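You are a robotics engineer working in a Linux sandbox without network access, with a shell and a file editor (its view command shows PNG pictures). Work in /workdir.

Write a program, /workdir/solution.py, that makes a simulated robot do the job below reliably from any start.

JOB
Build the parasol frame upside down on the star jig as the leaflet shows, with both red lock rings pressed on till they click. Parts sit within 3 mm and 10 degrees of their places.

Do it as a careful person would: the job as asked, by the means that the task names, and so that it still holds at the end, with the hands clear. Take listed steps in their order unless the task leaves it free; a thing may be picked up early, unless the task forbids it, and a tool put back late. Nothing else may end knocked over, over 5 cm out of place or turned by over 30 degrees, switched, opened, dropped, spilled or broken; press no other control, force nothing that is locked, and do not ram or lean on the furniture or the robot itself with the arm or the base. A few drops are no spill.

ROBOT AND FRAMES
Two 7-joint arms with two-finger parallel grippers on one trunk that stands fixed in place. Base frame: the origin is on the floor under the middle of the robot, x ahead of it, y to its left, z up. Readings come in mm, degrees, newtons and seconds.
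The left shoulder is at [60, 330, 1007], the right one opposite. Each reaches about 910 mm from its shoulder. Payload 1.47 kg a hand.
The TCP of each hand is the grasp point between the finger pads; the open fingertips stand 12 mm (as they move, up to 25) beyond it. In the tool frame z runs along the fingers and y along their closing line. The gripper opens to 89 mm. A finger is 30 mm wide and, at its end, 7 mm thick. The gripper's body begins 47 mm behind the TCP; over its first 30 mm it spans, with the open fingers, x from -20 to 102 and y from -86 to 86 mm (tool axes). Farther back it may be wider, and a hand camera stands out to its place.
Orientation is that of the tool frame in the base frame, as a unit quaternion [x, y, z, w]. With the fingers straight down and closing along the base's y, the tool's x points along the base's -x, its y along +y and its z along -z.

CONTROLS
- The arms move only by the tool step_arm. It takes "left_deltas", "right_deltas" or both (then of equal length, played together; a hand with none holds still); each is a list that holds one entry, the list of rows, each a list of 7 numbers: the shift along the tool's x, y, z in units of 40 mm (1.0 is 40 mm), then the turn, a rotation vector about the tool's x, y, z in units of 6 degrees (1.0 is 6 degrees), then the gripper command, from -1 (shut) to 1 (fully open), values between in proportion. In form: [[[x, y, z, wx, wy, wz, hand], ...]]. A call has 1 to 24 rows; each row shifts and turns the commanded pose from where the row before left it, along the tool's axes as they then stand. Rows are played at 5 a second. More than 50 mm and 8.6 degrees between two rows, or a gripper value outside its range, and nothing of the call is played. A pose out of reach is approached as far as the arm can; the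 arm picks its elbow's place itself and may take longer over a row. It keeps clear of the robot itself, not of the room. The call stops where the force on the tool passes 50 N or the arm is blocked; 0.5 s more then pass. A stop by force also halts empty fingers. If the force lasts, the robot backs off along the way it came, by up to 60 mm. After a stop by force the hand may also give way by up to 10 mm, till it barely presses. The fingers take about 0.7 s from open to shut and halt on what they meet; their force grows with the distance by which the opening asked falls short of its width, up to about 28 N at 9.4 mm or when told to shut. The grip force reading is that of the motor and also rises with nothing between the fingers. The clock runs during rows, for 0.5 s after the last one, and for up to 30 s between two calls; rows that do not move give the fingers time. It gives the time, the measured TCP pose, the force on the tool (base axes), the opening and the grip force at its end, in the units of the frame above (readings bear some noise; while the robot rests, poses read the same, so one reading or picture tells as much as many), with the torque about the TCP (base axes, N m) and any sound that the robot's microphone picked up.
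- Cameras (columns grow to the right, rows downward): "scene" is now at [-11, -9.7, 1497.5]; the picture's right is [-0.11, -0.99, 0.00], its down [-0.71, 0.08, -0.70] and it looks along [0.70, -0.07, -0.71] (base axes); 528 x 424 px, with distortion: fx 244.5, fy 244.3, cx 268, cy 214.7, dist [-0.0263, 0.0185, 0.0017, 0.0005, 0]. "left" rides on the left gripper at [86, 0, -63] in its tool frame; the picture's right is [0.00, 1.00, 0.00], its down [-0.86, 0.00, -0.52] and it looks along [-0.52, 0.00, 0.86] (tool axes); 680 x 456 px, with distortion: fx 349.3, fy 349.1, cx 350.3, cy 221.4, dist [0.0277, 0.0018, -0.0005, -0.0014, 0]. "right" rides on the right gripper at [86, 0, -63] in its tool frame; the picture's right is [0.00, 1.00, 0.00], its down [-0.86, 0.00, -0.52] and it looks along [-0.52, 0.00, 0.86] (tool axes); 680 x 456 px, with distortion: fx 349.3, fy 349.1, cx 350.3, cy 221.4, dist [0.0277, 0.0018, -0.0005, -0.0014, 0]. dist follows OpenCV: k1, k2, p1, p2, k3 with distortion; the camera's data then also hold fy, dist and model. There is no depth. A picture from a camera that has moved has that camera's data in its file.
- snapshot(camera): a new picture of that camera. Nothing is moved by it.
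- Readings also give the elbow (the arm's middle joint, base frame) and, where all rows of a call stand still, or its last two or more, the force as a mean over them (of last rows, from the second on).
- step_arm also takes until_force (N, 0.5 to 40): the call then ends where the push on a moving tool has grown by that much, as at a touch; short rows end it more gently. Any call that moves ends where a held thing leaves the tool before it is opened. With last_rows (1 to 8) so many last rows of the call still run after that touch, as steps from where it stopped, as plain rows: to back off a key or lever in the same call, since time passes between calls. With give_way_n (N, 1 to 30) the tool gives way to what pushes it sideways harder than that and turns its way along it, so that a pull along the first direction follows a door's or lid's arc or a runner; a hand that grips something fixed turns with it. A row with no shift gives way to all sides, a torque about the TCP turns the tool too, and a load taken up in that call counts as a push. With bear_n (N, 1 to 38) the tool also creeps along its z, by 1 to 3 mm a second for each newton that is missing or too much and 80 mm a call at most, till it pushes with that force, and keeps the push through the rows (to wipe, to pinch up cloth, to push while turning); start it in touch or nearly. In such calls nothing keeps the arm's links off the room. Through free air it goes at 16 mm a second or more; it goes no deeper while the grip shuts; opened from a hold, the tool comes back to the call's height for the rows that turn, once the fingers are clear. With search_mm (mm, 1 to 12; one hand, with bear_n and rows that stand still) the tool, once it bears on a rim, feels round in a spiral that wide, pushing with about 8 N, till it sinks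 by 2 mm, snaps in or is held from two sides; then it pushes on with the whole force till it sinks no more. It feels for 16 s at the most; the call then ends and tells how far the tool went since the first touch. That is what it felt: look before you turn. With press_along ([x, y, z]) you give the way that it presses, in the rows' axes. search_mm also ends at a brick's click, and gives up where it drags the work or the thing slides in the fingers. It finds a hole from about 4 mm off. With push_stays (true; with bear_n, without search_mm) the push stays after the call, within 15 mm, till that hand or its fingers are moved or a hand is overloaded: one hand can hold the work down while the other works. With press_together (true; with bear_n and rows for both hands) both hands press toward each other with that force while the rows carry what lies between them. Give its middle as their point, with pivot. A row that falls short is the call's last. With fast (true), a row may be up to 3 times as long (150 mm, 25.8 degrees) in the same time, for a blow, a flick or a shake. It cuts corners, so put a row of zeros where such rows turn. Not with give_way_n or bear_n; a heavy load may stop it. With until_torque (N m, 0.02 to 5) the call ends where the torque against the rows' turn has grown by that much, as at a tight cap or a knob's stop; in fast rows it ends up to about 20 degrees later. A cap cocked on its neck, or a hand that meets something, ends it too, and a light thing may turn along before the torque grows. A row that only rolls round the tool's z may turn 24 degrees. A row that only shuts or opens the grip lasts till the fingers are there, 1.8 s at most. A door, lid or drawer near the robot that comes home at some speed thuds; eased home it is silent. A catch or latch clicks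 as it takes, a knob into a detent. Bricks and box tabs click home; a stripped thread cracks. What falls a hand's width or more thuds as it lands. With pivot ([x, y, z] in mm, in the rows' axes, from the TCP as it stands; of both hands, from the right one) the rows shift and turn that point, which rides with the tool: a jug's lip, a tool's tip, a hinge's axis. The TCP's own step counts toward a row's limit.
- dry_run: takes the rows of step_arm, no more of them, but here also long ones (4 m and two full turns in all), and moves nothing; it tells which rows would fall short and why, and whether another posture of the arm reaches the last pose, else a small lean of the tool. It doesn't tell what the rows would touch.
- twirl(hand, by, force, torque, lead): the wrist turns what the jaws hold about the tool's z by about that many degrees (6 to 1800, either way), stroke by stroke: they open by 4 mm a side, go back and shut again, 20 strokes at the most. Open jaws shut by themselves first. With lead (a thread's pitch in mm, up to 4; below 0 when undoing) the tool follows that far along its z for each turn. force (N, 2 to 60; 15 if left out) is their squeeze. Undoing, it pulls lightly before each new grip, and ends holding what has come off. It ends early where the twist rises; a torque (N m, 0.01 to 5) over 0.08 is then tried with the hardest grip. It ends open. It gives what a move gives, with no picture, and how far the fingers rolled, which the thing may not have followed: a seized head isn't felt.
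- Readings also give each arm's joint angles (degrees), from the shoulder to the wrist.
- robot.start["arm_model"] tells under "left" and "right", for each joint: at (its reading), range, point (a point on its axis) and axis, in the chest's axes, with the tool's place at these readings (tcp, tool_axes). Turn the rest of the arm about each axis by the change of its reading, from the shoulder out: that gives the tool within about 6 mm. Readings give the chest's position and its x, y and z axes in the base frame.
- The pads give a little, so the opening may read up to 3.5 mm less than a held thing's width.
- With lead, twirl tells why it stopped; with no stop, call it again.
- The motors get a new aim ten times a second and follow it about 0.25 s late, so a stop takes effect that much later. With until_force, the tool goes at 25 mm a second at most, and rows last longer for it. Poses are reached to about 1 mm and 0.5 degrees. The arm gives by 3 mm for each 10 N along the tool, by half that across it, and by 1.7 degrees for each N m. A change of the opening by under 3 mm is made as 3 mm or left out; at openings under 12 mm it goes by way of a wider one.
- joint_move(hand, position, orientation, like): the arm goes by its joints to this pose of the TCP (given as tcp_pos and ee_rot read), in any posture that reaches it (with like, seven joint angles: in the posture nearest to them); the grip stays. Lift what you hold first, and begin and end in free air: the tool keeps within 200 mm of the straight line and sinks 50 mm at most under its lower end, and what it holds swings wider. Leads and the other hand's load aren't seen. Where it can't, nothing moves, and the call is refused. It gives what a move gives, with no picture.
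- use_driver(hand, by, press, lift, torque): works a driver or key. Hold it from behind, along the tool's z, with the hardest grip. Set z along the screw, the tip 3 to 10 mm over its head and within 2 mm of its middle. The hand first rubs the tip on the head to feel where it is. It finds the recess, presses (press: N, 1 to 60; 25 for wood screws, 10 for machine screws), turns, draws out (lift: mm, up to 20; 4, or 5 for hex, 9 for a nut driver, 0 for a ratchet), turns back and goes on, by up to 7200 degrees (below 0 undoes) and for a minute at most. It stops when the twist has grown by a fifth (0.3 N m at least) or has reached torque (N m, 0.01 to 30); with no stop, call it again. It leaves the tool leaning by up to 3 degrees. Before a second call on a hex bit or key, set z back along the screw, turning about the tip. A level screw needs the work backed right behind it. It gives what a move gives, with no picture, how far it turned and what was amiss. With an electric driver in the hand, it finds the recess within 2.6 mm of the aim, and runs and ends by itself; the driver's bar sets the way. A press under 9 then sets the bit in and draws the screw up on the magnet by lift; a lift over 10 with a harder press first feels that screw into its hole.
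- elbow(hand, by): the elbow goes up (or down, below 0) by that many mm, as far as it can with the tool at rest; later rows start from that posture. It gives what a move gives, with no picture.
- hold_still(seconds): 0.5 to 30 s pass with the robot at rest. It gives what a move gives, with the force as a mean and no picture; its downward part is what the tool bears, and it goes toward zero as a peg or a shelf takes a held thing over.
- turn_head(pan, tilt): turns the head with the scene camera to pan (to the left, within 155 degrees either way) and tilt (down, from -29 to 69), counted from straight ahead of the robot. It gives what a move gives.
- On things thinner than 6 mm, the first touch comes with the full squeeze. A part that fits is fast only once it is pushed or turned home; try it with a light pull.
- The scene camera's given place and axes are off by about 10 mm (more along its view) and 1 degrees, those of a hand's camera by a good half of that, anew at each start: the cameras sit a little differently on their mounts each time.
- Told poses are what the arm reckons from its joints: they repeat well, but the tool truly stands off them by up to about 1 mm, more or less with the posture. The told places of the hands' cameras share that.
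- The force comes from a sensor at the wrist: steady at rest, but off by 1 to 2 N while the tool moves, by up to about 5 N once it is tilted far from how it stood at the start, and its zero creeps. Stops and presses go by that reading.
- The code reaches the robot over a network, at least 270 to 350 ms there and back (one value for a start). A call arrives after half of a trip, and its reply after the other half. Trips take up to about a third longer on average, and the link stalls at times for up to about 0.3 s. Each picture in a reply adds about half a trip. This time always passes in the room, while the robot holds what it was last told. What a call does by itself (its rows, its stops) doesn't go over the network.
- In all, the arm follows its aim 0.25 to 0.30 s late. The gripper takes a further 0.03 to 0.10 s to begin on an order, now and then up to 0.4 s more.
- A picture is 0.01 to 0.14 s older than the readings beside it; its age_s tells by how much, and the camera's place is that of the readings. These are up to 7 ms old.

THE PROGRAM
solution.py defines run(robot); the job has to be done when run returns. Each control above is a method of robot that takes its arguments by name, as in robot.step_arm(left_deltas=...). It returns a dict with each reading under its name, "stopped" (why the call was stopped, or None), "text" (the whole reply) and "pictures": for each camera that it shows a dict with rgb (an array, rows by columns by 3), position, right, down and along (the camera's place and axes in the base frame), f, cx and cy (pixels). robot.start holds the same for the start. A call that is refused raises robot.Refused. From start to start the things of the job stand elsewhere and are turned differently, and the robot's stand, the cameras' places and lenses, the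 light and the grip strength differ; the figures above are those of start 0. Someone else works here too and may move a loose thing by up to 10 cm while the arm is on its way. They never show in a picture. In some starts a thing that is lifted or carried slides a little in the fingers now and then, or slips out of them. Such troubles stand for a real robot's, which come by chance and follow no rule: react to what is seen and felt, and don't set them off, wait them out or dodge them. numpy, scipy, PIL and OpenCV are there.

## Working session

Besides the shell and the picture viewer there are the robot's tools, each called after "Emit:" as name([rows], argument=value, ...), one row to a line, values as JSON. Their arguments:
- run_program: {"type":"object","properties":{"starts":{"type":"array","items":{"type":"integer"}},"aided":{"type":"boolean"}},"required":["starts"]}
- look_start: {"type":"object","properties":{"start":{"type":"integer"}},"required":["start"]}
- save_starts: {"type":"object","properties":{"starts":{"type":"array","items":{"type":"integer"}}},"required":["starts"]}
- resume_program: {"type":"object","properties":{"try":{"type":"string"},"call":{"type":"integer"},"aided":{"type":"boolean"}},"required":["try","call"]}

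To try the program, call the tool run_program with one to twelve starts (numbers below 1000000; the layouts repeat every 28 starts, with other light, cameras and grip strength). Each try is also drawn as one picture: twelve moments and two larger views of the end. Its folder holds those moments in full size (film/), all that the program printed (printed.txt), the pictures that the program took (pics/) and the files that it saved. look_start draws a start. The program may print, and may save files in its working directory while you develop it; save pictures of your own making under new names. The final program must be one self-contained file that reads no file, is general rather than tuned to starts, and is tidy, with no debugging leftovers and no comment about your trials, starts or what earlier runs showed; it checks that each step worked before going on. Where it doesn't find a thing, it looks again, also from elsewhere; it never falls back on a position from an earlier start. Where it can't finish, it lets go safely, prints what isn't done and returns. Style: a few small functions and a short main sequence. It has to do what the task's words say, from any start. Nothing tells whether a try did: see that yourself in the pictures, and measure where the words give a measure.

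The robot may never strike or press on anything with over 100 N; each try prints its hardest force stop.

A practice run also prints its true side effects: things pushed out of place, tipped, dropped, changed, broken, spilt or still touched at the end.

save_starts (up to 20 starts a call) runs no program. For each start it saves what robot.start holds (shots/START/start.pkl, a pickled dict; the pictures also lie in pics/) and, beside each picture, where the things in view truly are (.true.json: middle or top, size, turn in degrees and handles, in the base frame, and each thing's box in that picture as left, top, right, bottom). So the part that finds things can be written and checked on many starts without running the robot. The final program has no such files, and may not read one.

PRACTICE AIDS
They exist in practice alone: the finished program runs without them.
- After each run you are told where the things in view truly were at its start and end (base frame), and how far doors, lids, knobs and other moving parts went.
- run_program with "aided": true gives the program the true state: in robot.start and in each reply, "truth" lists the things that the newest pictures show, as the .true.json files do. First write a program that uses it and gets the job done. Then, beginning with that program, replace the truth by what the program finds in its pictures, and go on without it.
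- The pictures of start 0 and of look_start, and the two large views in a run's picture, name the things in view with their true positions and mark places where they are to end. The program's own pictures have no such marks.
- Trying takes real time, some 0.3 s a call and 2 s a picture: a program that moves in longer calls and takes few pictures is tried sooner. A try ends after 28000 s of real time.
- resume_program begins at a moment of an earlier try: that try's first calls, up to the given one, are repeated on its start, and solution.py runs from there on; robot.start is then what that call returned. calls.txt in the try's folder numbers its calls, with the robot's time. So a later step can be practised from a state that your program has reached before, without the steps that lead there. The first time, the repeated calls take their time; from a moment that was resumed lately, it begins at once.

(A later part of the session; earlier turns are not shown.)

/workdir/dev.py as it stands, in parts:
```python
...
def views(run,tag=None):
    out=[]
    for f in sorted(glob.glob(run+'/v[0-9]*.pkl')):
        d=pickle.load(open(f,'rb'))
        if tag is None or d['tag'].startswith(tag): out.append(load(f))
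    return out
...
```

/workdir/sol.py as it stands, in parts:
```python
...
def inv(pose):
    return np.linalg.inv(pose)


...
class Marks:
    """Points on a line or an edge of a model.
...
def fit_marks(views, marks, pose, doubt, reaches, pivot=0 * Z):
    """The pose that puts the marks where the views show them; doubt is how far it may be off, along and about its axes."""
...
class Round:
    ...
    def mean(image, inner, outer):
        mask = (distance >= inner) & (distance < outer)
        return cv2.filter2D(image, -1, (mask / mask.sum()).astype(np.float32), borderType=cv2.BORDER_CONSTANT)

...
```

Emit:
run_program(starts=[1,12], aided=true)

```text
start 1: the program ran to its end; ended at 624 s after 305 calls; force stops 0; side effects: none; picture: runs/027_start1/film.png
truly, at the start (base frame, mm): star jig middle [565.0, -65.0, 797.0], turned -90.0 degrees; wide notch middle [436.0, 311.0, 759.0], turned 59.0 degrees; wide runner middle [426.0, -471.0, 758.0], turned 50.0 degrees; curved rib middle [563.0, 311.0, 785.0], turned 7.0 degrees; silver stretcher middle [562.0, -269.0, 761.0], turned 2.0 degrees; curved rib middle [566.0, 286.0, 785.0], turned 7.0 degrees; silver stretcher middle [562.0, -295.0, 761.0], turned 2.0 degrees; curved rib middle [569.0, 260.0, 785.0], turned 7.0 degrees; silver stretcher middle [563.0, -321.0, 761.0], turned 2.0 degrees; curved rib middle [573.0, 234.0, 785.0], turned 7.0 degrees; silver stretcher middle [564.0, -347.0, 761.0], turned 2.0 degrees; curved rib middle [576.0, 208.0, 785.0], turned 7.0 degrees; silver stretcher middle [565.0, -373.0, 761.0], turned 2.0 degrees; curved rib middle [579.0, 182.0, 785.0], turned 7.0 degrees; silver stretcher middle [566.0, -399.0, 761.0], turned 2.0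 degrees; red lock ring middle [443.0, 248.0, 753.0], turned 73.0 degrees
truly, at the end (base frame, mm): star jig middle [565.0, -65.0, 797.0], turned -90.0 degrees; wide notch middle [565.0, -65.0, 770.0], turned -26.0 degrees; wide runner middle [426.0, -471.0, 758.0], turned 50.0 degrees; curved rib middle [563.0, 311.0, 785.0], turned 7.0 degrees; curved rib middle [566.0, 286.0, 785.0], turned 7.0 degrees; curved rib middle [569.0, 260.0, 785.0], turned 7.0 degrees; curved rib middle [572.0, 234.0, 785.0], turned 7.0 degrees; curved rib middle [567.0, 21.0, 795.0], turned 92.0 degrees; curved rib middle [638.0, -22.0, 792.0], turned 30.0 degrees; red lock ring middle [443.0, 248.0, 753.0], turned 73.0 degrees; red lock ring middle [471.0, -268.0, 753.0], turned -7.0 degrees; stretcher holder middle [545.0, -335.0, 752.0], turned -88.0 degrees; curved rib holder middle [541.0, 243.0, 775.0], turned -83.0 degrees
Stopped at rib: no attempt worked. Not done: rib 2, rib 3, rib 4, rib 5, rib 6, ring on the notch, locking the notch, finding the jig with the right arm, runner, stretcher 1, stretcher 2, stretcher 3, stretcher 4, stretcher 5, stretcher 6, ring on the runner, locking the runner

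start 12: the program ran to its end; ended at 1461 s after 712 calls; force stops 0; side effects: none; picture: runs/027_start12/film.png
truly, at the start (base frame, mm): star jig middle [565.0, 35.0, 797.0], turned -90.0 degrees; wide notch middle [402.0, 360.0, 750.0], turned -37.0 degrees; wide runner middle [407.0, -345.0, 762.0], turned -113.0 degrees; curved rib middle [575.0, 390.0, 785.0], turned 0.0 degrees; silver stretcher middle [584.0, -225.0, 761.0], turned -13.0 degrees; curved rib middle [575.0, 364.0, 785.0], turned 0.0 degrees; silver stretcher middle [579.0, -250.0, 761.0], turned -13.0 degrees; curved rib middle [575.0, 338.0, 785.0], turned 0.0 degrees; silver stretcher middle [573.0, -275.0, 761.0], turned -13.0 degrees; curved rib middle [575.0, 312.0, 785.0], turned 0.0 degrees; silver stretcher middle [567.0, -301.0, 761.0], turned -13.0 degrees; curved rib middle [575.0, 286.0, 785.0], turned 0.0 degrees; silver stretcher middle [561.0, -326.0, 761.0], turned -13.0 degrees; curved rib middle [575.0, 260.0, 785.0], turned 0.0 degrees; silver stretcher middle [556.0, -351.0, 761.0], turned -13.0 degrees; red lock ring middle [450.0, 285.0, 753.0], turned -90.0 degrees
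truly, at the end (base frame, mm): star jig middle [565.0, 35.0, 797.0], turned -90.0 degrees; wide notch middle [564.0, 35.0, 770.0], turned -146.0 degrees; wide runner middle [565.0, 35.0, 826.0], turned 11.0 degrees; curved rib middle [638.0, -7.0, 792.0], turned -30.0 degrees; silver stretcher middle [599.0, 37.0, 781.0], turned -1.0 degrees; curved rib middle [565.0, -50.0, 792.0], turned -90.0 degrees; silver stretcher middle [579.0, -250.0, 761.0], turned -13.0 degrees; curved rib middle [491.0, -8.0, 793.0], turned -151.0 degrees; silver stretcher middle [573.0, -275.0, 761.0], turned -13.0 degrees; curved rib middle [491.0, 78.0, 792.0], turned 149.0 degrees; curved rib middle [565.0, 120.0, 792.0], turned 89.0 degrees; curved rib middle [638.0, 78.0, 792.0], turned 31.0 degrees; red lock ring middle [564.0, 35.0, 775.0], turned -148.0 degrees; red lock ring middle [461.0, -200.0, 753.0], turned 179.0 degrees; curved rib holder middle [545.0, 325.0, 775.0], turned -90.0 degrees; stretcher holder middle [552.0, -284.0, 752.0], turned -103.0 degrees
rib: the fingers did not shut on it squarely
Stopped at stretcher: no attempt worked. Not done: stretcher 1, stretcher 2, stretcher 3, stretcher 4, stretcher 5, stretcher 6, ring on the runner, locking the runner
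```

```bash
cd /workdir && for s in 1 12; do echo == $s; grep -E "RES|TROUBLE|CRASH|snap |pull|down |on_spoke|^in hand|^plan" runs/027_start$s/log.txt | grep -v "^#" | cut -c1-130 | awk '/^plan/{next} {print}' | head -${N:-95}; done
```

```text
== 1
RES notch [([565.0, -65.0, 770.0], -30.0, 0, [760.0, 780.0])] hubs [0]
in hand 0 -2.2382764232620502 2.5 0
  down 12.213369123904815 [13.57  0.53 27.8 ] [-0.96  1.13  0.1 ]
  pull 2.8413331774115385 [15.79  0.39 29.05] [-3.79  4.41  2.41]
on_spoke [-1.28 -0.04 -0.83 -1.44 -0.26 -0.33] [0.96]
on_spoke [-1.09 -0.03 -0.23 -1.1  -0.26 -0.21] [0.93 0.46]
RES rib 1 [85.3  0.6 46.8] [765.0, 820.0] 0 0 hubs [0]
in hand 0 -1.6106097090395224 -2.5 0
  down 9.226760433280363 [ 8.58 -0.33 25.16] [0.31 0.5  0.6 ]
  pull 1.6987520367201638 [10.7   0.17 25.26] [-1.39  2.2   1.01]
on_spoke [ 0.02 -3.1  -3.2  -0.19  0.1  -2.64] [0.79]
on_spoke [-1.87 -3.08  5.13 -0.5   0.25  0.25] [0.75 0.68]
on_spoke [-1.79 -2.95  5.32 -0.23 -0.01 -0.28] [0.75 0.68 0.96]
in hand 0 -1.516803252806426 0 0
  down 9.21761810870446 [ 9.65  0.24 25.08] [-0.1  0.6  0.6]
  pull 1.8970938697877473 [12.65  0.94 25.55] [-1.99  2.7   1.81]
on_spoke [-1.88  1.32 -0.09 -1.91  1.17  0.03] [0.75]
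on_spoke [-1.24  1.6  -2.73 -1.83  1.11 -0.87] [0.68 0.75]
on_spoke [-1.91  3.23  0.38 -1.51  0.95 -1.01] [0.64 0.68 1.  ]
in hand 0 -1.5259302473792786 0 0
  down 9.61464917035246 [10.17  0.27 25.66] [-0.39  0.8   1.2 ]
  pull 1.099422674907675 [13.16  0.68 26.21] [-1.49  1.8   1.51]
on_spoke [-1.8  -2.53  4.8  -1.46  0.64  3.55] [0.71]
on_spoke [-1.88 -2.55  5.7  -0.34  0.6   0.19] [0.71 0.71]
on_spoke [-1.71 -2.64  5.45 -0.12  0.38 -0.23] [0.71 0.68 0.96]
in hand 0 -1.5353816140412846 0 0
  down 9.145831016343815 [10.28 -0.05 24.97] [0.01 1.   1.1 ]
  pull 2.2979627940539835 [13.23  0.27 25.57] [-2.28  3.    2.52]
on_spoke [-1.68 -3.79  4.27 -1.38  0.49  3.07] [0.75]
on_spoke [-1.81 -3.79  5.08 -0.56  0.44  0.56] [0.79 0.75]
on_spoke [-1.79 -3.7   5.22 -0.35  0.21  0.03] [0.79 0.75 0.96]
in hand 0 -1.7654517137633547 0 0
  down 7.7886556699308755 [11.19  0.56 24.15] [0.  1.  0.6]
  pull 1.9956320079736793 [13.87  0.47 24.31] [-1.98  2.4   2.41]
on_spoke [-0.08 -1.6  -2.28 -0.28  0.25 -1.66] [0.75]
on_spoke [-2.05 -1.46  6.09 -0.33  0.32 -0.02] [0.71 0.71]
on_spoke [-1.75 -1.81  5.24 -0.23  0.21 -0.12] [0.75 0.71 0.96]
in hand 0 -1.4784879117692071 0 0
  down 8.915949641037008 [10.58  0.35 24.64] [-0.09  0.9   0.9 ]
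  pull 2.2993619713901197 [12.93  0.5  24.88] [-2.38  4.    2.52]
on_spoke [-0.02 -2.47 -2.22 -0.07  0.7  -2.16] [0.75]
on_spoke [-1.77 -2.45  5.74 -0.24  0.8   0.25] [0.68 0.68]
on_spoke [-1.67 -2.57  5.45 -0.1   0.59 -0.18] [0.71 0.68 1.  ]
in hand 0 -1.0789974312673394 0 0
  down 8.909495754568754 [10.15  0.1  25.14] [-0.8  1.6  0.8]
  pull 2.0968547831165356 [12.97  0.51 25.73] [-2.88  4.3   2.72]
on_spoke [-1.83 -3.06  5.32 -1.43  0.42  3.85] [0.75]
on_spoke [-1.85 -3.07  5.41 -0.39  0.37  0.2 ] [0.79 0.75]
on_spoke [-1.77 -3.06  5.39 -0.22  0.19 -0.16] [0.79 0.75 0.96]
in hand 0 -1.4809766168981469 0 0
  down 8.75495970192109 [10.15  0.43 24.72] [-0.3  1.5  0.8]
  pull 2.4012421211041746 [13.35  1.24 25.29] [-2.69  4.    2.32]
== 12
RES notch [([565.0, 35.0, 770.0], -150.0, 0, [760.0, 780.0])] hubs [0]
in hand 0 1.980606223038194 2.5 0
  down 7.047434943197062 [13.96 -1.3  23.56] [ 0.02 -1.17 -0.8 ]
  pull 0.7894030256637615 [16.48 -1.29 23.51] [-0.77 -3.13 -0.4 ]
on_spoke [ 2.88  1.65  3.67  2.23 -0.14  5.68] [0.93]
on_spoke [ 2.93  1.65  5.36  4.36 -0.26  0.37] [0.93 0.46]
on_spoke [ 2.87  1.7   4.63  3.37 -0.12  2.94] [0.93 0.43 0.75]
in hand 0 1.7172781347298667 0 0
  down 5.297317075455557 [ 9.97 -1.17 20.99] [ 0.23 -2.79 -0.8 ]
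  pull 2.0024170064898064 [11.9  -1.1  21.33] [-1.77 -4.06 -0.79]
on_spoke [-1.07  1.44 -1.17 -1.24  0.06 -0.64] [1.]
on_spoke [-1.12  1.44 -0.4  -1.19  0.08 -0.2 ] [1.   0.46]
RES rib 1 [84.5  0.4 45.8] [765.0, 820.0] -1 0 hubs [5]
in hand 0 1.7656464902479456 -2.5 0
  down 7.595215722171802 [ 7.85 -0.23 23.45] [-0.3 -1.4  0. ]
  pull 2.196272821062262 [10.2  -0.67 24.88] [-2.49 -3.5   1.31]
on_spoke [-1.71 -0.12 -1.12 -2.    0.38 -0.18] [0.75]
on_spoke [-2.5  -0.14 -3.16 -3.22  0.36 -0.87] [0.71 0.79]
on_spoke [-1.81  1.67  0.12 -1.51 -0.13 -0.93] [0.57 0.75 0.93]
RES rib 2 [84.9  0.7 45.8] [765.0, 820.0] -1 0 hubs [7]
in hand 0 2.039618505762405 0 2
  down 10.802645096195528 [ 9.85  2.63 26.67] [-0.84 -0.14  0.01]
  pull 2.7836678021014487 [13.05  1.96 29.14] [-3.62  0.1   2.22]
on_spoke [-1.42  1.75 -1.22 -1.75 -0.24 -0.23] [1.]
on_spoke [-1.6   1.8   0.16 -1.33 -0.27 -0.8 ] [1.   0.86]
RES rib 3 [84.8  0.5 45.8] [765.0, 820.0] -1 1 hubs [7]
in hand 0 2.282903889300087 4 0
  down 12.066541088520403 [14.34 -0.3  27.96] [-0.26  0.15 -0.1 ]
  pull 2.192053524805281 [17.13 -0.51 28.99] [-2.45 -2.85  1.42]
on_spoke [-1.93  0.8  -6.99 -2.83  0.06 -4.16] [0.82]
on_spoke [ -3.1    1.2  -18.98  -8.15   0.05  -5.09] [0.82 0.89]
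on_spoke [ -4.01   1.78 -20.34  -9.31   0.03  -5.88] [0.86 0.89 0.96]
TROUBLE rib the fingers did not shut on it squarely
on_spoke [-2.31 -0.87 -5.47 -2.9  -0.16 -3.62] [0.82]
on_spoke [ -3.08  -0.54 -19.42  -8.12  -0.17  -5.54] [0.82 0.86]
on_spoke [ -3.8   -0.18 -20.49  -9.21  -0.36  -5.76] [0.79 0.86 0.93]
in hand 0 -2.461936759142077 0 0
  down 7.633617341869933 [10.88  0.63 23.96] [-0.07  0.86  0.8 ]
  pull 2.1804562682233395 [13.19  1.12 23.78] [-2.25  2.46  2.13]
on_spoke [-3.97 -8.54 -0.89 -4.79  0.21  0.86] [0.82]
on_spoke [ -1.18  -8.32 -19.36  -6.82   0.1   -4.7 ] [0.82 0.86]
on_spoke [  1.64  -7.9  -19.61  -5.09  -0.07  -2.38] [0.82 0.93 0.96]
in hand 0 -2.4533908332419685 0 0
  down 10.342720211102494 [10.55 -0.1  26.64] [-0.36  1.36  0.61]
  pull 2.2788062027886227 [12.94 -0.69 27.23] [-2.63  3.61  1.93]
on_spoke [ 0.51 -3.27 -1.79  1.    0.83 -3.63] [0.79]
on_spoke [-1.02 -3.39  5.22  0.45  0.74 -0.15] [0.79 0.93]
on_spoke [-1.01 -3.47  5.35  0.4   0.59  0.25] [0.79 0.93 0.93]
in hand 0 -2.5241620718821878 0 0
  down 6.828619656289579 [10.14  1.83 23.48] [-0.32  0.65  0.3 ]
  pull 0.2929771727008956 [13.61  2.31 23.44] [-0.61  0.12  1.31]
on_spoke [ 0.24 -1.48 -2.09 -0.06 -0.17 -1.13] [0.79]
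on_spoke [-1.38 -1.59  5.07  0.16 -0.22 -0.34] [0.79 0.93]
on_spoke [-1.31 -1.69  5.26  0.23 -0.28 -0.13] [0.79 0.93 0.96]
in hand 0 2.4196158102407423 0 0
  down 6.826962131059043 [10.15 -0.4  22.84] [-0.92 -1.2   0.61]
  pull 2.9830937994046507 [11.67 -0.82 23.87] [-3.9  -2.6   2.23]
on_spoke [-0.72  1.73 -1.57 -0.66 -0.34 -1.84] [0.79]
on_spoke [-1.05  1.74  0.41 -0.78 -0.42 -0.53] [0.79 0.89]
RES rib 4 [85.3  0.4 45.8] [765.0, 820.0] -1 0 hubs [7]
in hand 0 -2.2347039268717026 0 -3
  down 13.998171240481922 [ 9.86 -2.88 29.65] [0.11 0.8  1.5 ]
  pull 1.5015756500062205 [13.88 -2.04 30.08] [-1.39  2.49  1.62]
on_spoke [ 3.14 -7.06 -0.5   3.4  -5.26 -1.37] [0.96]
on_spoke [ 3.75 -6.99  4.83  0.25 -5.23 14.87] [1.   0.46]
on_spoke [ 3.76 -7.02  4.99  0.39 -5.23 14.69] [1.   0.46 1.  ]
in hand 0 -2.251875526107824 0 0
  down 8.049706239103648 [11.13  0.94 24.58] [-0.19  1.1   1.1 ]
  pull 0.20296951026931093 [13.91  1.87 24.54] [-0.39  3.8   1.21]
on_spoke [-1.32 -0.97 -0.56 -1.37 -0.13 -0.42] [1.]
on_spoke [-1.17 -0.92 -0.19 -1.01 -0.13 -0.7 ] [1.   0.46]
RES rib 5 [85.3 -0.5 45.8] [765.0, 820.0] 0 0 hubs [-2]
in hand 0 -2.4601514204939576 -4 0
  down 10.195676833423692 [ 8.32  1.02 24.95] [3.68 0.04 0.57]
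  pull 2.315130473903663 [11.42  1.27 26.44] [1.36 1.25 0.1 ]
on_spoke [-1.78  0.1  -0.74 -1.78 -0.08 -0.73] [0.93]
on_spoke [-1.7   0.06 -0.21 -1.34 -0.06 -1.42] [0.93 0.75]
RES rib 6 [84.7  0.1 45.8] [765.0, 820.0] 0 1 hubs [-1]
RES ring on the notch [([565.0, 35.0, 776.0], -154.0, 0, [772.0, 780.0])] hubs [-1]
snap True [-2.7  2.6 20.5]
RES runner [([565.0, 35.0, 826.0], 30.0, 0, [808.0, 844.0])] hubs [-1, 0]
in hand 0 2.3873315680998246 2.5 0
  down 11.559279838193008 [13.2   0.01 74.68] [ 0.07 -1.08  1.2 ]
  pull 0.7551888535895188 [16.15 -0.08 74.58] [-0.69 -0.99  0.5 ]
on_spoke [ 2.31  3.13  0.51  2.02 -3.72  0.05] [0.88]
on_spoke [ 1.07  3.06  6.36  0.83 -3.18  7.15] [1.   0.75]
on_spoke [ 0.99  3.01  6.63  0.73 -3.33  8.32] [0.88 0.5  0.12]
in hand 0 -2.227904066156384 0 0
  down 9.691753455652828 [11.4   0.18 72.92] [-0.57 -1.18  1.4 ]
  pull 1.598539768895318 [13.87  0.19 73.59] [-2.16 -0.95  1.1 ]
on_spoke [ 1.84 -2.89 -0.42  1.82 -1.38 -1.84] [1.]
on_spoke [ 0.37 -2.7   6.15  0.26 -2.52 10.38] [0.88 0.5 ]
on_spoke [ 0.14 -3.03  7.11  0.02  0.48 10.09] [0.88 0.62 0.5 ]
in hand 0 -2.496540838332237 0 0
  down 11.942643943046098 [11.44 -0.   75.28] [-0.19 -0.93  1.2 ]
```

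```bash
cd /workdir && grep -E "RES|TROUBLE|CRASH|snap |pull|down |on_spoke|^in hand" runs/027_start12/log.txt | grep -v "^#" | cut -c1-130 | tail -36; python3 - <<'E'
from dev import *
W=[]
for d in sorted(glob.glob('runs/02[567]_start*')):
  for kind in ('rib','stretcher'):
    out=[]
    for v in views(d,'inhand '+kind)[:6]:
        w=v.d['opening']; v.free[:]=1; e=[]
        for s in(-1,1):
            m=[Marks([(15,s*(w/2+7),z) for z in (12,14,16,18,20)],Z,s*Y,darkness,0.1)]
            e.append((inv(v.tool)@fit_marks([v],m,v.tool,[0,4,0,0,0,0],(4,2)))[1,3])
        out.append((w,(e[1]-e[0])/2+7,(e[1]-e[0])/2+7+w/2))
    if out: W.append(np.mean(out,0)); print(d[5:],kind[:3],np.mean(out,0),np.std(out,0))
E
```

```text
on_spoke [ 1.84 -2.89 -0.42  1.82 -1.38 -1.84] [1.]
on_spoke [ 0.37 -2.7   6.15  0.26 -2.52 10.38] [0.88 0.5 ]
on_spoke [ 0.14 -3.03  7.11  0.02  0.48 10.09] [0.88 0.62 0.5 ]
in hand 0 -2.496540838332237 0 0
  down 11.942643943046098 [11.44 -0.   75.28] [-0.19 -0.93  1.2 ]
  pull 1.275232762878121 [14.16 -0.08 75.38] [-1.47 -0.54  0.9 ]
on_spoke [ 0.23 -2.99 -0.93  0.2  -1.87 -2.9 ] [1.]
on_spoke [-1.3  -2.85  6.28 -1.48 -1.64 11.64] [0.88 0.75]
on_spoke [-1.63 -3.29  7.56 -1.82  2.19  6.47] [0.88 0.62 0.5 ]
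in hand 0 -2.6931834099517005 0 0
  down 14.244875733747344 [10.81 -0.23 77.51] [-0.12 -1.2   2.3 ]
  pull 0.5804067740530511 [13.6   0.01 77.61] [-0.7  -1.21  0.8 ]
on_spoke [ 2.23 -2.82  2.74  2.13 -1.38  6.53] [0.75]
on_spoke [-2.75 -2.61  6.83 -3.17 -3.77 15.15] [0.88 0.75]
on_spoke [-2.66 -3.01  6.95 -3.04  1.16 13.67] [0.88 0.75 0.88]
in hand 0 2.6191023277644945 0 0
  down 9.985196898894838 [10.91 -0.25 73.32] [-0.62 -1.26  1.6 ]
  pull 3.626098108097479 [13.   -0.51 73.71] [-4.24 -1.94  2.39]
on_spoke [-1.82  1.95  2.15 -1.94  2.91  6.48] [1.]
on_spoke [-1.59  1.95  0.99 -1.59  2.98  1.6 ] [0.88 0.5 ]
on_spoke [-2.31  2.13  0.95 -3.2  -0.43 12.76] [0.88 0.62 1.  ]
in hand 0 -2.4472169468590153 0 0
  down 15.607827203679902 [10.74  0.   78.94] [-0.34 -1.19  1.7 ]
  pull 0.5818856780148148 [12.97 -0.13 78.94] [-0.92 -1.2   0.9 ]
on_spoke [ 1.58 -2.71  3.04  1.45 -1.68  7.56] [0.75]
on_spoke [-2.98 -2.65  6.75 -3.28 -2.65 13.83] [1.   0.88]
on_spoke [-2.88 -3.01  6.93 -3.31  1.77 13.89] [0.88 0.75 0.75]
in hand 0 -2.2246253857267106 0 0
  down 14.026794769524233 [10.48 -0.03 77.36] [-0.03 -1.25  2.3 ]
  pull 0.5308164480235117 [13.79  0.49 77.57] [-0.57 -1.18  1.  ]
on_spoke [-3.24 -2.65  5.   -4.03 -2.34 16.42] [0.88]
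on_spoke [-3.64 -2.58  6.59 -3.99 -2.82 14.25] [1.   0.88]
on_spoke [-3.63 -2.96  6.81 -4.06  1.37 14.14] [0.88 0.75 0.62]
in hand 0 -2.198868172141374 0 0
  down 14.333566448184207 [10.55 -0.05 77.76] [-0.33 -0.97  2.2 ]
  pull 0.23485772990646633 [14.15 -0.06 77.47] [-0.57 -1.18  0.8 ]
025_start0 rib [2.4  6.77 7.97] [0.   0.08 0.08]
025_start0 str [2.   6.75 7.75] [0.   0.03 0.03]
025_start10 rib [2.4 6.7 7.9] [0.   0.05 0.05]
025_start10 str [2.   6.77 7.77] [0.   0.04 0.04]
026_start1 rib [2.3  6.8  7.95] [0.   0.06 0.06]
026_start1 str [2.   6.87 7.87] [0. 0. 0.]
026_start11 rib [2.3  6.79 7.94] [0.   0.04 0.04]
026_start11 str [2.   6.76 7.76] [0.   0.01 0.01]
026_start12 rib [2.2  6.86 7.96] [0.   0.03 0.03]
026_start13 rib [2.6  6.68 7.98] [0.   0.04 0.04]
026_start13 str [1.9  6.83 7.78] [0.   0.02 0.02]
026_start14 rib [2.3  6.81 7.96] [0.   0.04 0.04]
026_start14 str [2.1  6.75 7.8 ] [0.   0.04 0.04]
026_start15 rib [2.3  6.8  7.95] [0.   0.02 0.02]
026_start4 rib [2.4  6.71 7.91] [0.   0.03 0.03]
026_start5 rib [2.2  6.79 7.89] [0.   0.05 0.05]
026_start5 str [1.9  6.81 7.76] [0.   0.03 0.03]
026_start7 rib [2.5  6.62 7.87] [0.   0.06 0.06]
026_start8 rib [2.4  6.69 7.89] [0.   0.03 0.03]
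026_start9 rib [2.37 6.65 7.83] [0.15 0.5  0.52]
027_start1 rib [2.3  6.83 7.98] [0.   0.04 0.04]
027_start12 rib [2.2  6.93 8.03] [0.   0.05 0.05]
027_start12 str [2.05 6.76 7.79] [0.15 0.06 0.02]
```

```bash
cd /workdir && ls && wc -l src/*.py && cat build.sh && cat dev.py && cat solution.py
```

```text
__pycache__
build.sh
cal0.pkl
dev.py
lib0.py
old
pics
runs
shots
sol.py
solution.py
src
start0
summ.py
t1.py
t2.py
t_cal.py
t_err.py
t_find.py
t_fing.py
t_moved.py
t_plan.py
t_rod.py
t_round.py
t_spoke.py
t_spoke2.py
t_stat.py
t_tri.py
t_yaw.py
up.py
vis0.py
  510 src/a_base.py
  148 src/b_round.py
  202 src/c_take.py
  104 src/d_rods.py
  131 src/e_rods.py
   74 src/f_main.py
 1169 total
#!/bin/bash
cd /workdir; python3 - <<'P'
import glob
open('sol.py','w').write('\n\n'.join(open(f).read() for f in sorted(glob.glob('src/[a-z]_*.py'))))
P
"""dev helpers: recording robot, view loading, drawing"""
import sys,pickle,os,time,glob,json
sys.path.insert(0,'/workdir')
import numpy as np, cv2
import sol
from sol import *
np.set_printoptions(precision=2,suppress=True,linewidth=170)
LOG=[]
def log(*a):
    with open('log.txt','a') as f: print(*a,file=f)
class Rec:
    """wraps robot; logs calls"""
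    Refused=None; extra=None; tag=''
    def __init__(s,robot): s._r=robot; s.start=robot.start; s.Refused=robot.Refused; s.n=0; s.truth=None; s.last=robot.start; s.npic=0
    def __getattr__(s,name):
        f=getattr(s._r,name)
        def g(**kw):
            r=f(**kw); s.n+=1
            if r.get('truth'): s.truth=r['truth']
            if name not in('snapshot','dry_run'):
                s.last=r
                h='left' if ('left_deltas' in kw or kw.get('hand')=='left') else 'right'
                rows=kw.get(h+'_deltas',[[]])[0]
                snd=[l for l in r['text'].split('\n') if 'sound' in l.lower() or 'snap' in l.lower() or 'click' in l.lower() or 'thud' in l.lower()]
                log(f"#{s.n} {name} {h} n={len(rows)}",{k:v for k,v in kw.items() if 'deltas' not in k} or '',f"t={r['clock']}",r[h+'_tcp_pos'],'F',r[h+'_ft_force'],'w',r[h+'_width'],'gf',r[h+'_finger_force'],'j',[round(j) for j in r[h+'_joint angles']],(r['stopped'] or '')[:60],snd or '')
            return r
        return g
_look=Arm.look
def look(self):
    r=self.robot.snapshot(camera=self.side); pic=r['pictures'][self.side]
    v=View(pic,self); n=self.robot.npic; self.robot.npic+=1; v.n=n
    tag=getattr(self.robot,'tag','')
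    cv2.imwrite(f'v{n:03d}.png',pic['rgb'][:,:,::-1])
    pickle.dump(dict(pic={k:x for k,x in pic.items() if k!='rgb'},side=self.side,mount=self.mount,white=self.white,pose=self.pose,opening=self.opening,truth=r.get('truth'),tag=tag,call=self.robot.n,jig=getattr(self,'jig',None),extra=getattr(self.robot,'extra',None)),open(f'v{n:03d}.pkl','wb'))
    log(f"#{self.robot.n} look v{n:03d} {self.side} {tag}")
    return v
Arm.look=look
class A: pass
def load(f,mount=None,white=None):
    f=f[:-4] if f.endswith(('.pkl','.png')) else f
    d=pickle.load(open(f+'.pkl','rb')); a=A(); a.__dict__.update(d)
    if mount is not None: a.mount=mount
    if white is not None: a.white=white
    pic=dict(d['pic']); pic['rgb']=cv2.imread(f+'.png')[:,:,::-1]
    v=View(pic,a); v.d=d; v.raw=pic['rgb']; v.name=f; return v
def views(run,tag=None):
    out=[]
    for f in sorted(glob.glob(run+'/v[0-9]*.pkl')):
        d=pickle.load(open(f,'rb'))
        if tag is None or d['tag'].startswith(tag): out.append(load(f))
    return out
def bgr(rgb,gain=170,gam=.75): return (255*np.clip(np.nan_to_num(rgb[:,:,::-1],nan=.0)*gain/255,0,1)**gam).astype(np.uint8).copy()
def crop(v,P,half=50,sc=3,pts=(),text=''):
    c=np.rint(v.pixels(np.array(P,float))).astype(int); M=np.float32([[sc,0,sc*(half-c[0])],[0,sc,sc*(half-c[1])]])
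    im=cv2.warpAffine(bgr(v.rgb),M,(int(2*half*sc),int(2*half*sc)),flags=cv2.INTER_CUBIC)
    for p,col in pts:
        for q in np.reshape(p,(-1,2)): cv2.circle(im,tuple(np.rint((q@M[:,:2].T+M[:,2])*8).astype(int)),6,col,-1,cv2.LINE_AA,3)
    cv2.putText(im,text,(3,13),0,.42,(0,255,255),1); return im
def mosaic(ims,out='a',n=None):
    ims=[i if i.ndim==3 else cv2.cvtColor(i,cv2.COLOR_GRAY2BGR) for i in ims]
    n=n or max(1,1900//ims[0].shape[1]); rows=[]
    for i in range(0,len(ims),n):
        H=max(a.shape[0] for a in ims[i:i+n]); rows.append(np.hstack([np.pad(a,((0,H-a.shape[0]+2),(0,2),(0,0))) for a in ims[i:i+n]]))
    W=max(r.shape[1] for r in rows)
    cv2.imwrite('/workdir/pics/'+out+'.png',np.vstack([np.pad(r,((0,0),(0,W-r.shape[1]),(0,0))) for r in rows]))
def six(T): return np.r_[place_of(T),rotation_of(T)]
def things(truth,name):
    t=truth['things'] if isinstance(truth,dict) else truth
    return [x for x in t if name in x['name']]
def overlay(v,part,T,text='',W=150,shade=False):
    corner,size,shown,valid=part.patch(v,T); sc=W/size
    g=(np.stack(np.meshgrid(range(W),range(W)),-1)+.5)/sc-.5+corner
    im=bgr(cv2.remap(v.rgb,g.astype(np.float32),None,cv2.INTER_CUBIC),gam=.55)
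    if shade: im=cv2.cvtColor(cv2.resize((shown[...,0]*130+shown[...,1]*130+~valid[...,0]*60).clip(0,255).astype(np.uint8),(W,W),interpolation=cv2.INTER_CUBIC),cv2.COLOR_GRAY2BGR)
    f=cv2.resize(part.draw(v,T,corner,size),(W*2,W*2),interpolation=cv2.INTER_LINEAR)
    if shade<2:
      for o,col in ((f[...,1]>.5,(255,255,0)),(f.sum(2)>.5,(0,255,255))):
        for c in cv2.findContours(o.astype(np.uint8),cv2.RETR_LIST,cv2.CHAIN_APPROX_NONE)[0]: cv2.polylines(im,[c*4],True,col,1,cv2.LINE_AA,3)
    cv2.putText(im,text,(2,11),0,.38,(255,255,255),1); return im
PARTS={'notch':NOTCH,'runner':RUNNER,'ring':RING}
sol.log=log; sol.six=six
def tr(R,name,near=None):
    t=things(R.truth,name) if R.truth else []
    if near is not None and t: t=[min(t,key=lambda t:length(np.array(t['centre'])-near))]
    return [(t['centre'],t['yaw'],t.get('tilt'),t['foot_top_z']) for t in t]
def save(R,name,*arms):
    pickle.dump((R.n,[{k:v for k,v in a.__dict__.items() if k!='robot'} for a in arms]),open(name+'.ck','wb')); log('CHECK',name,R.n)
def restore(R,f,*arms):
    n,ds=pickle.load(open('/workdir/runs/'+f+'.ck','rb')); R.n=n
    for a,d in zip(arms,ds): a.__dict__.update(d)
import traceback
class Dev(Rec):
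    """hooks used by the '# dev' lines"""
    first=0; last_step=99; ck=None; skip=()
    def offsets(s,part,spoke): return [(0,0)]
    def prepare(s,todo,L,Rt):
        if s.ck: restore(s,s.ck,L,Rt)
        return [t for i,t in enumerate(todo) if s.first<=i<=s.last_step and i not in s.skip]
    def done(s,step,L,Rt):
        name,f,a,*r=step
        if f is install:
            part,k=r
            if isinstance(part,Rod):
                S=a.jig@rod_seat(part,k); t=tr(s,part.name,carry(S,part.middle))
                if t: t=t[0]; log('RES',name,carry(inv(a.jig@turn(Z*60*k)),t[0]).round(1),t[3],round(wrap(t[1]-bearing(S[:,0]))),t[2],'hubs',s.hubs())
            else: log('RES',name,tr(s,part.name,carry(a.jig,Z*k)),'hubs',s.hubs())
        if name in('notch','rib 6','locking the notch','runner','stretcher 6'): save(s,name.replace(' ',''),L,Rt)
    def hubs(s):
        if not s.truth or not things(s.truth,'jig'): return
        j=things(s.truth,'jig')[0]
        return [round(wrap(t['yaw']-j['yaw'],60)) for n in('notch','runner') for t in things(s.truth,n) if length(np.array(t['centre'][:2])-j['centre'][:2])<5]
def go(R):
    try: sol.run(R)
    except Exception as e: print('CRASH',repr(e)[:100]); log('CRASH',traceback.format_exc())
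import sys; sys.path.insert(0,'/workdir')
from dev import *
class Off(Dev):
    used=set()
    def offsets(s,part,spoke):
        if (part.name,spoke) in s.used: return [(0,0)]
        s.used.add((part.name,spoke))
        return [[(2.5,0),(-2.5,0),(0,2),(4,0),(0,-3),(-4,0)][spoke]]
def run(robot):
    go(Off(robot))
```

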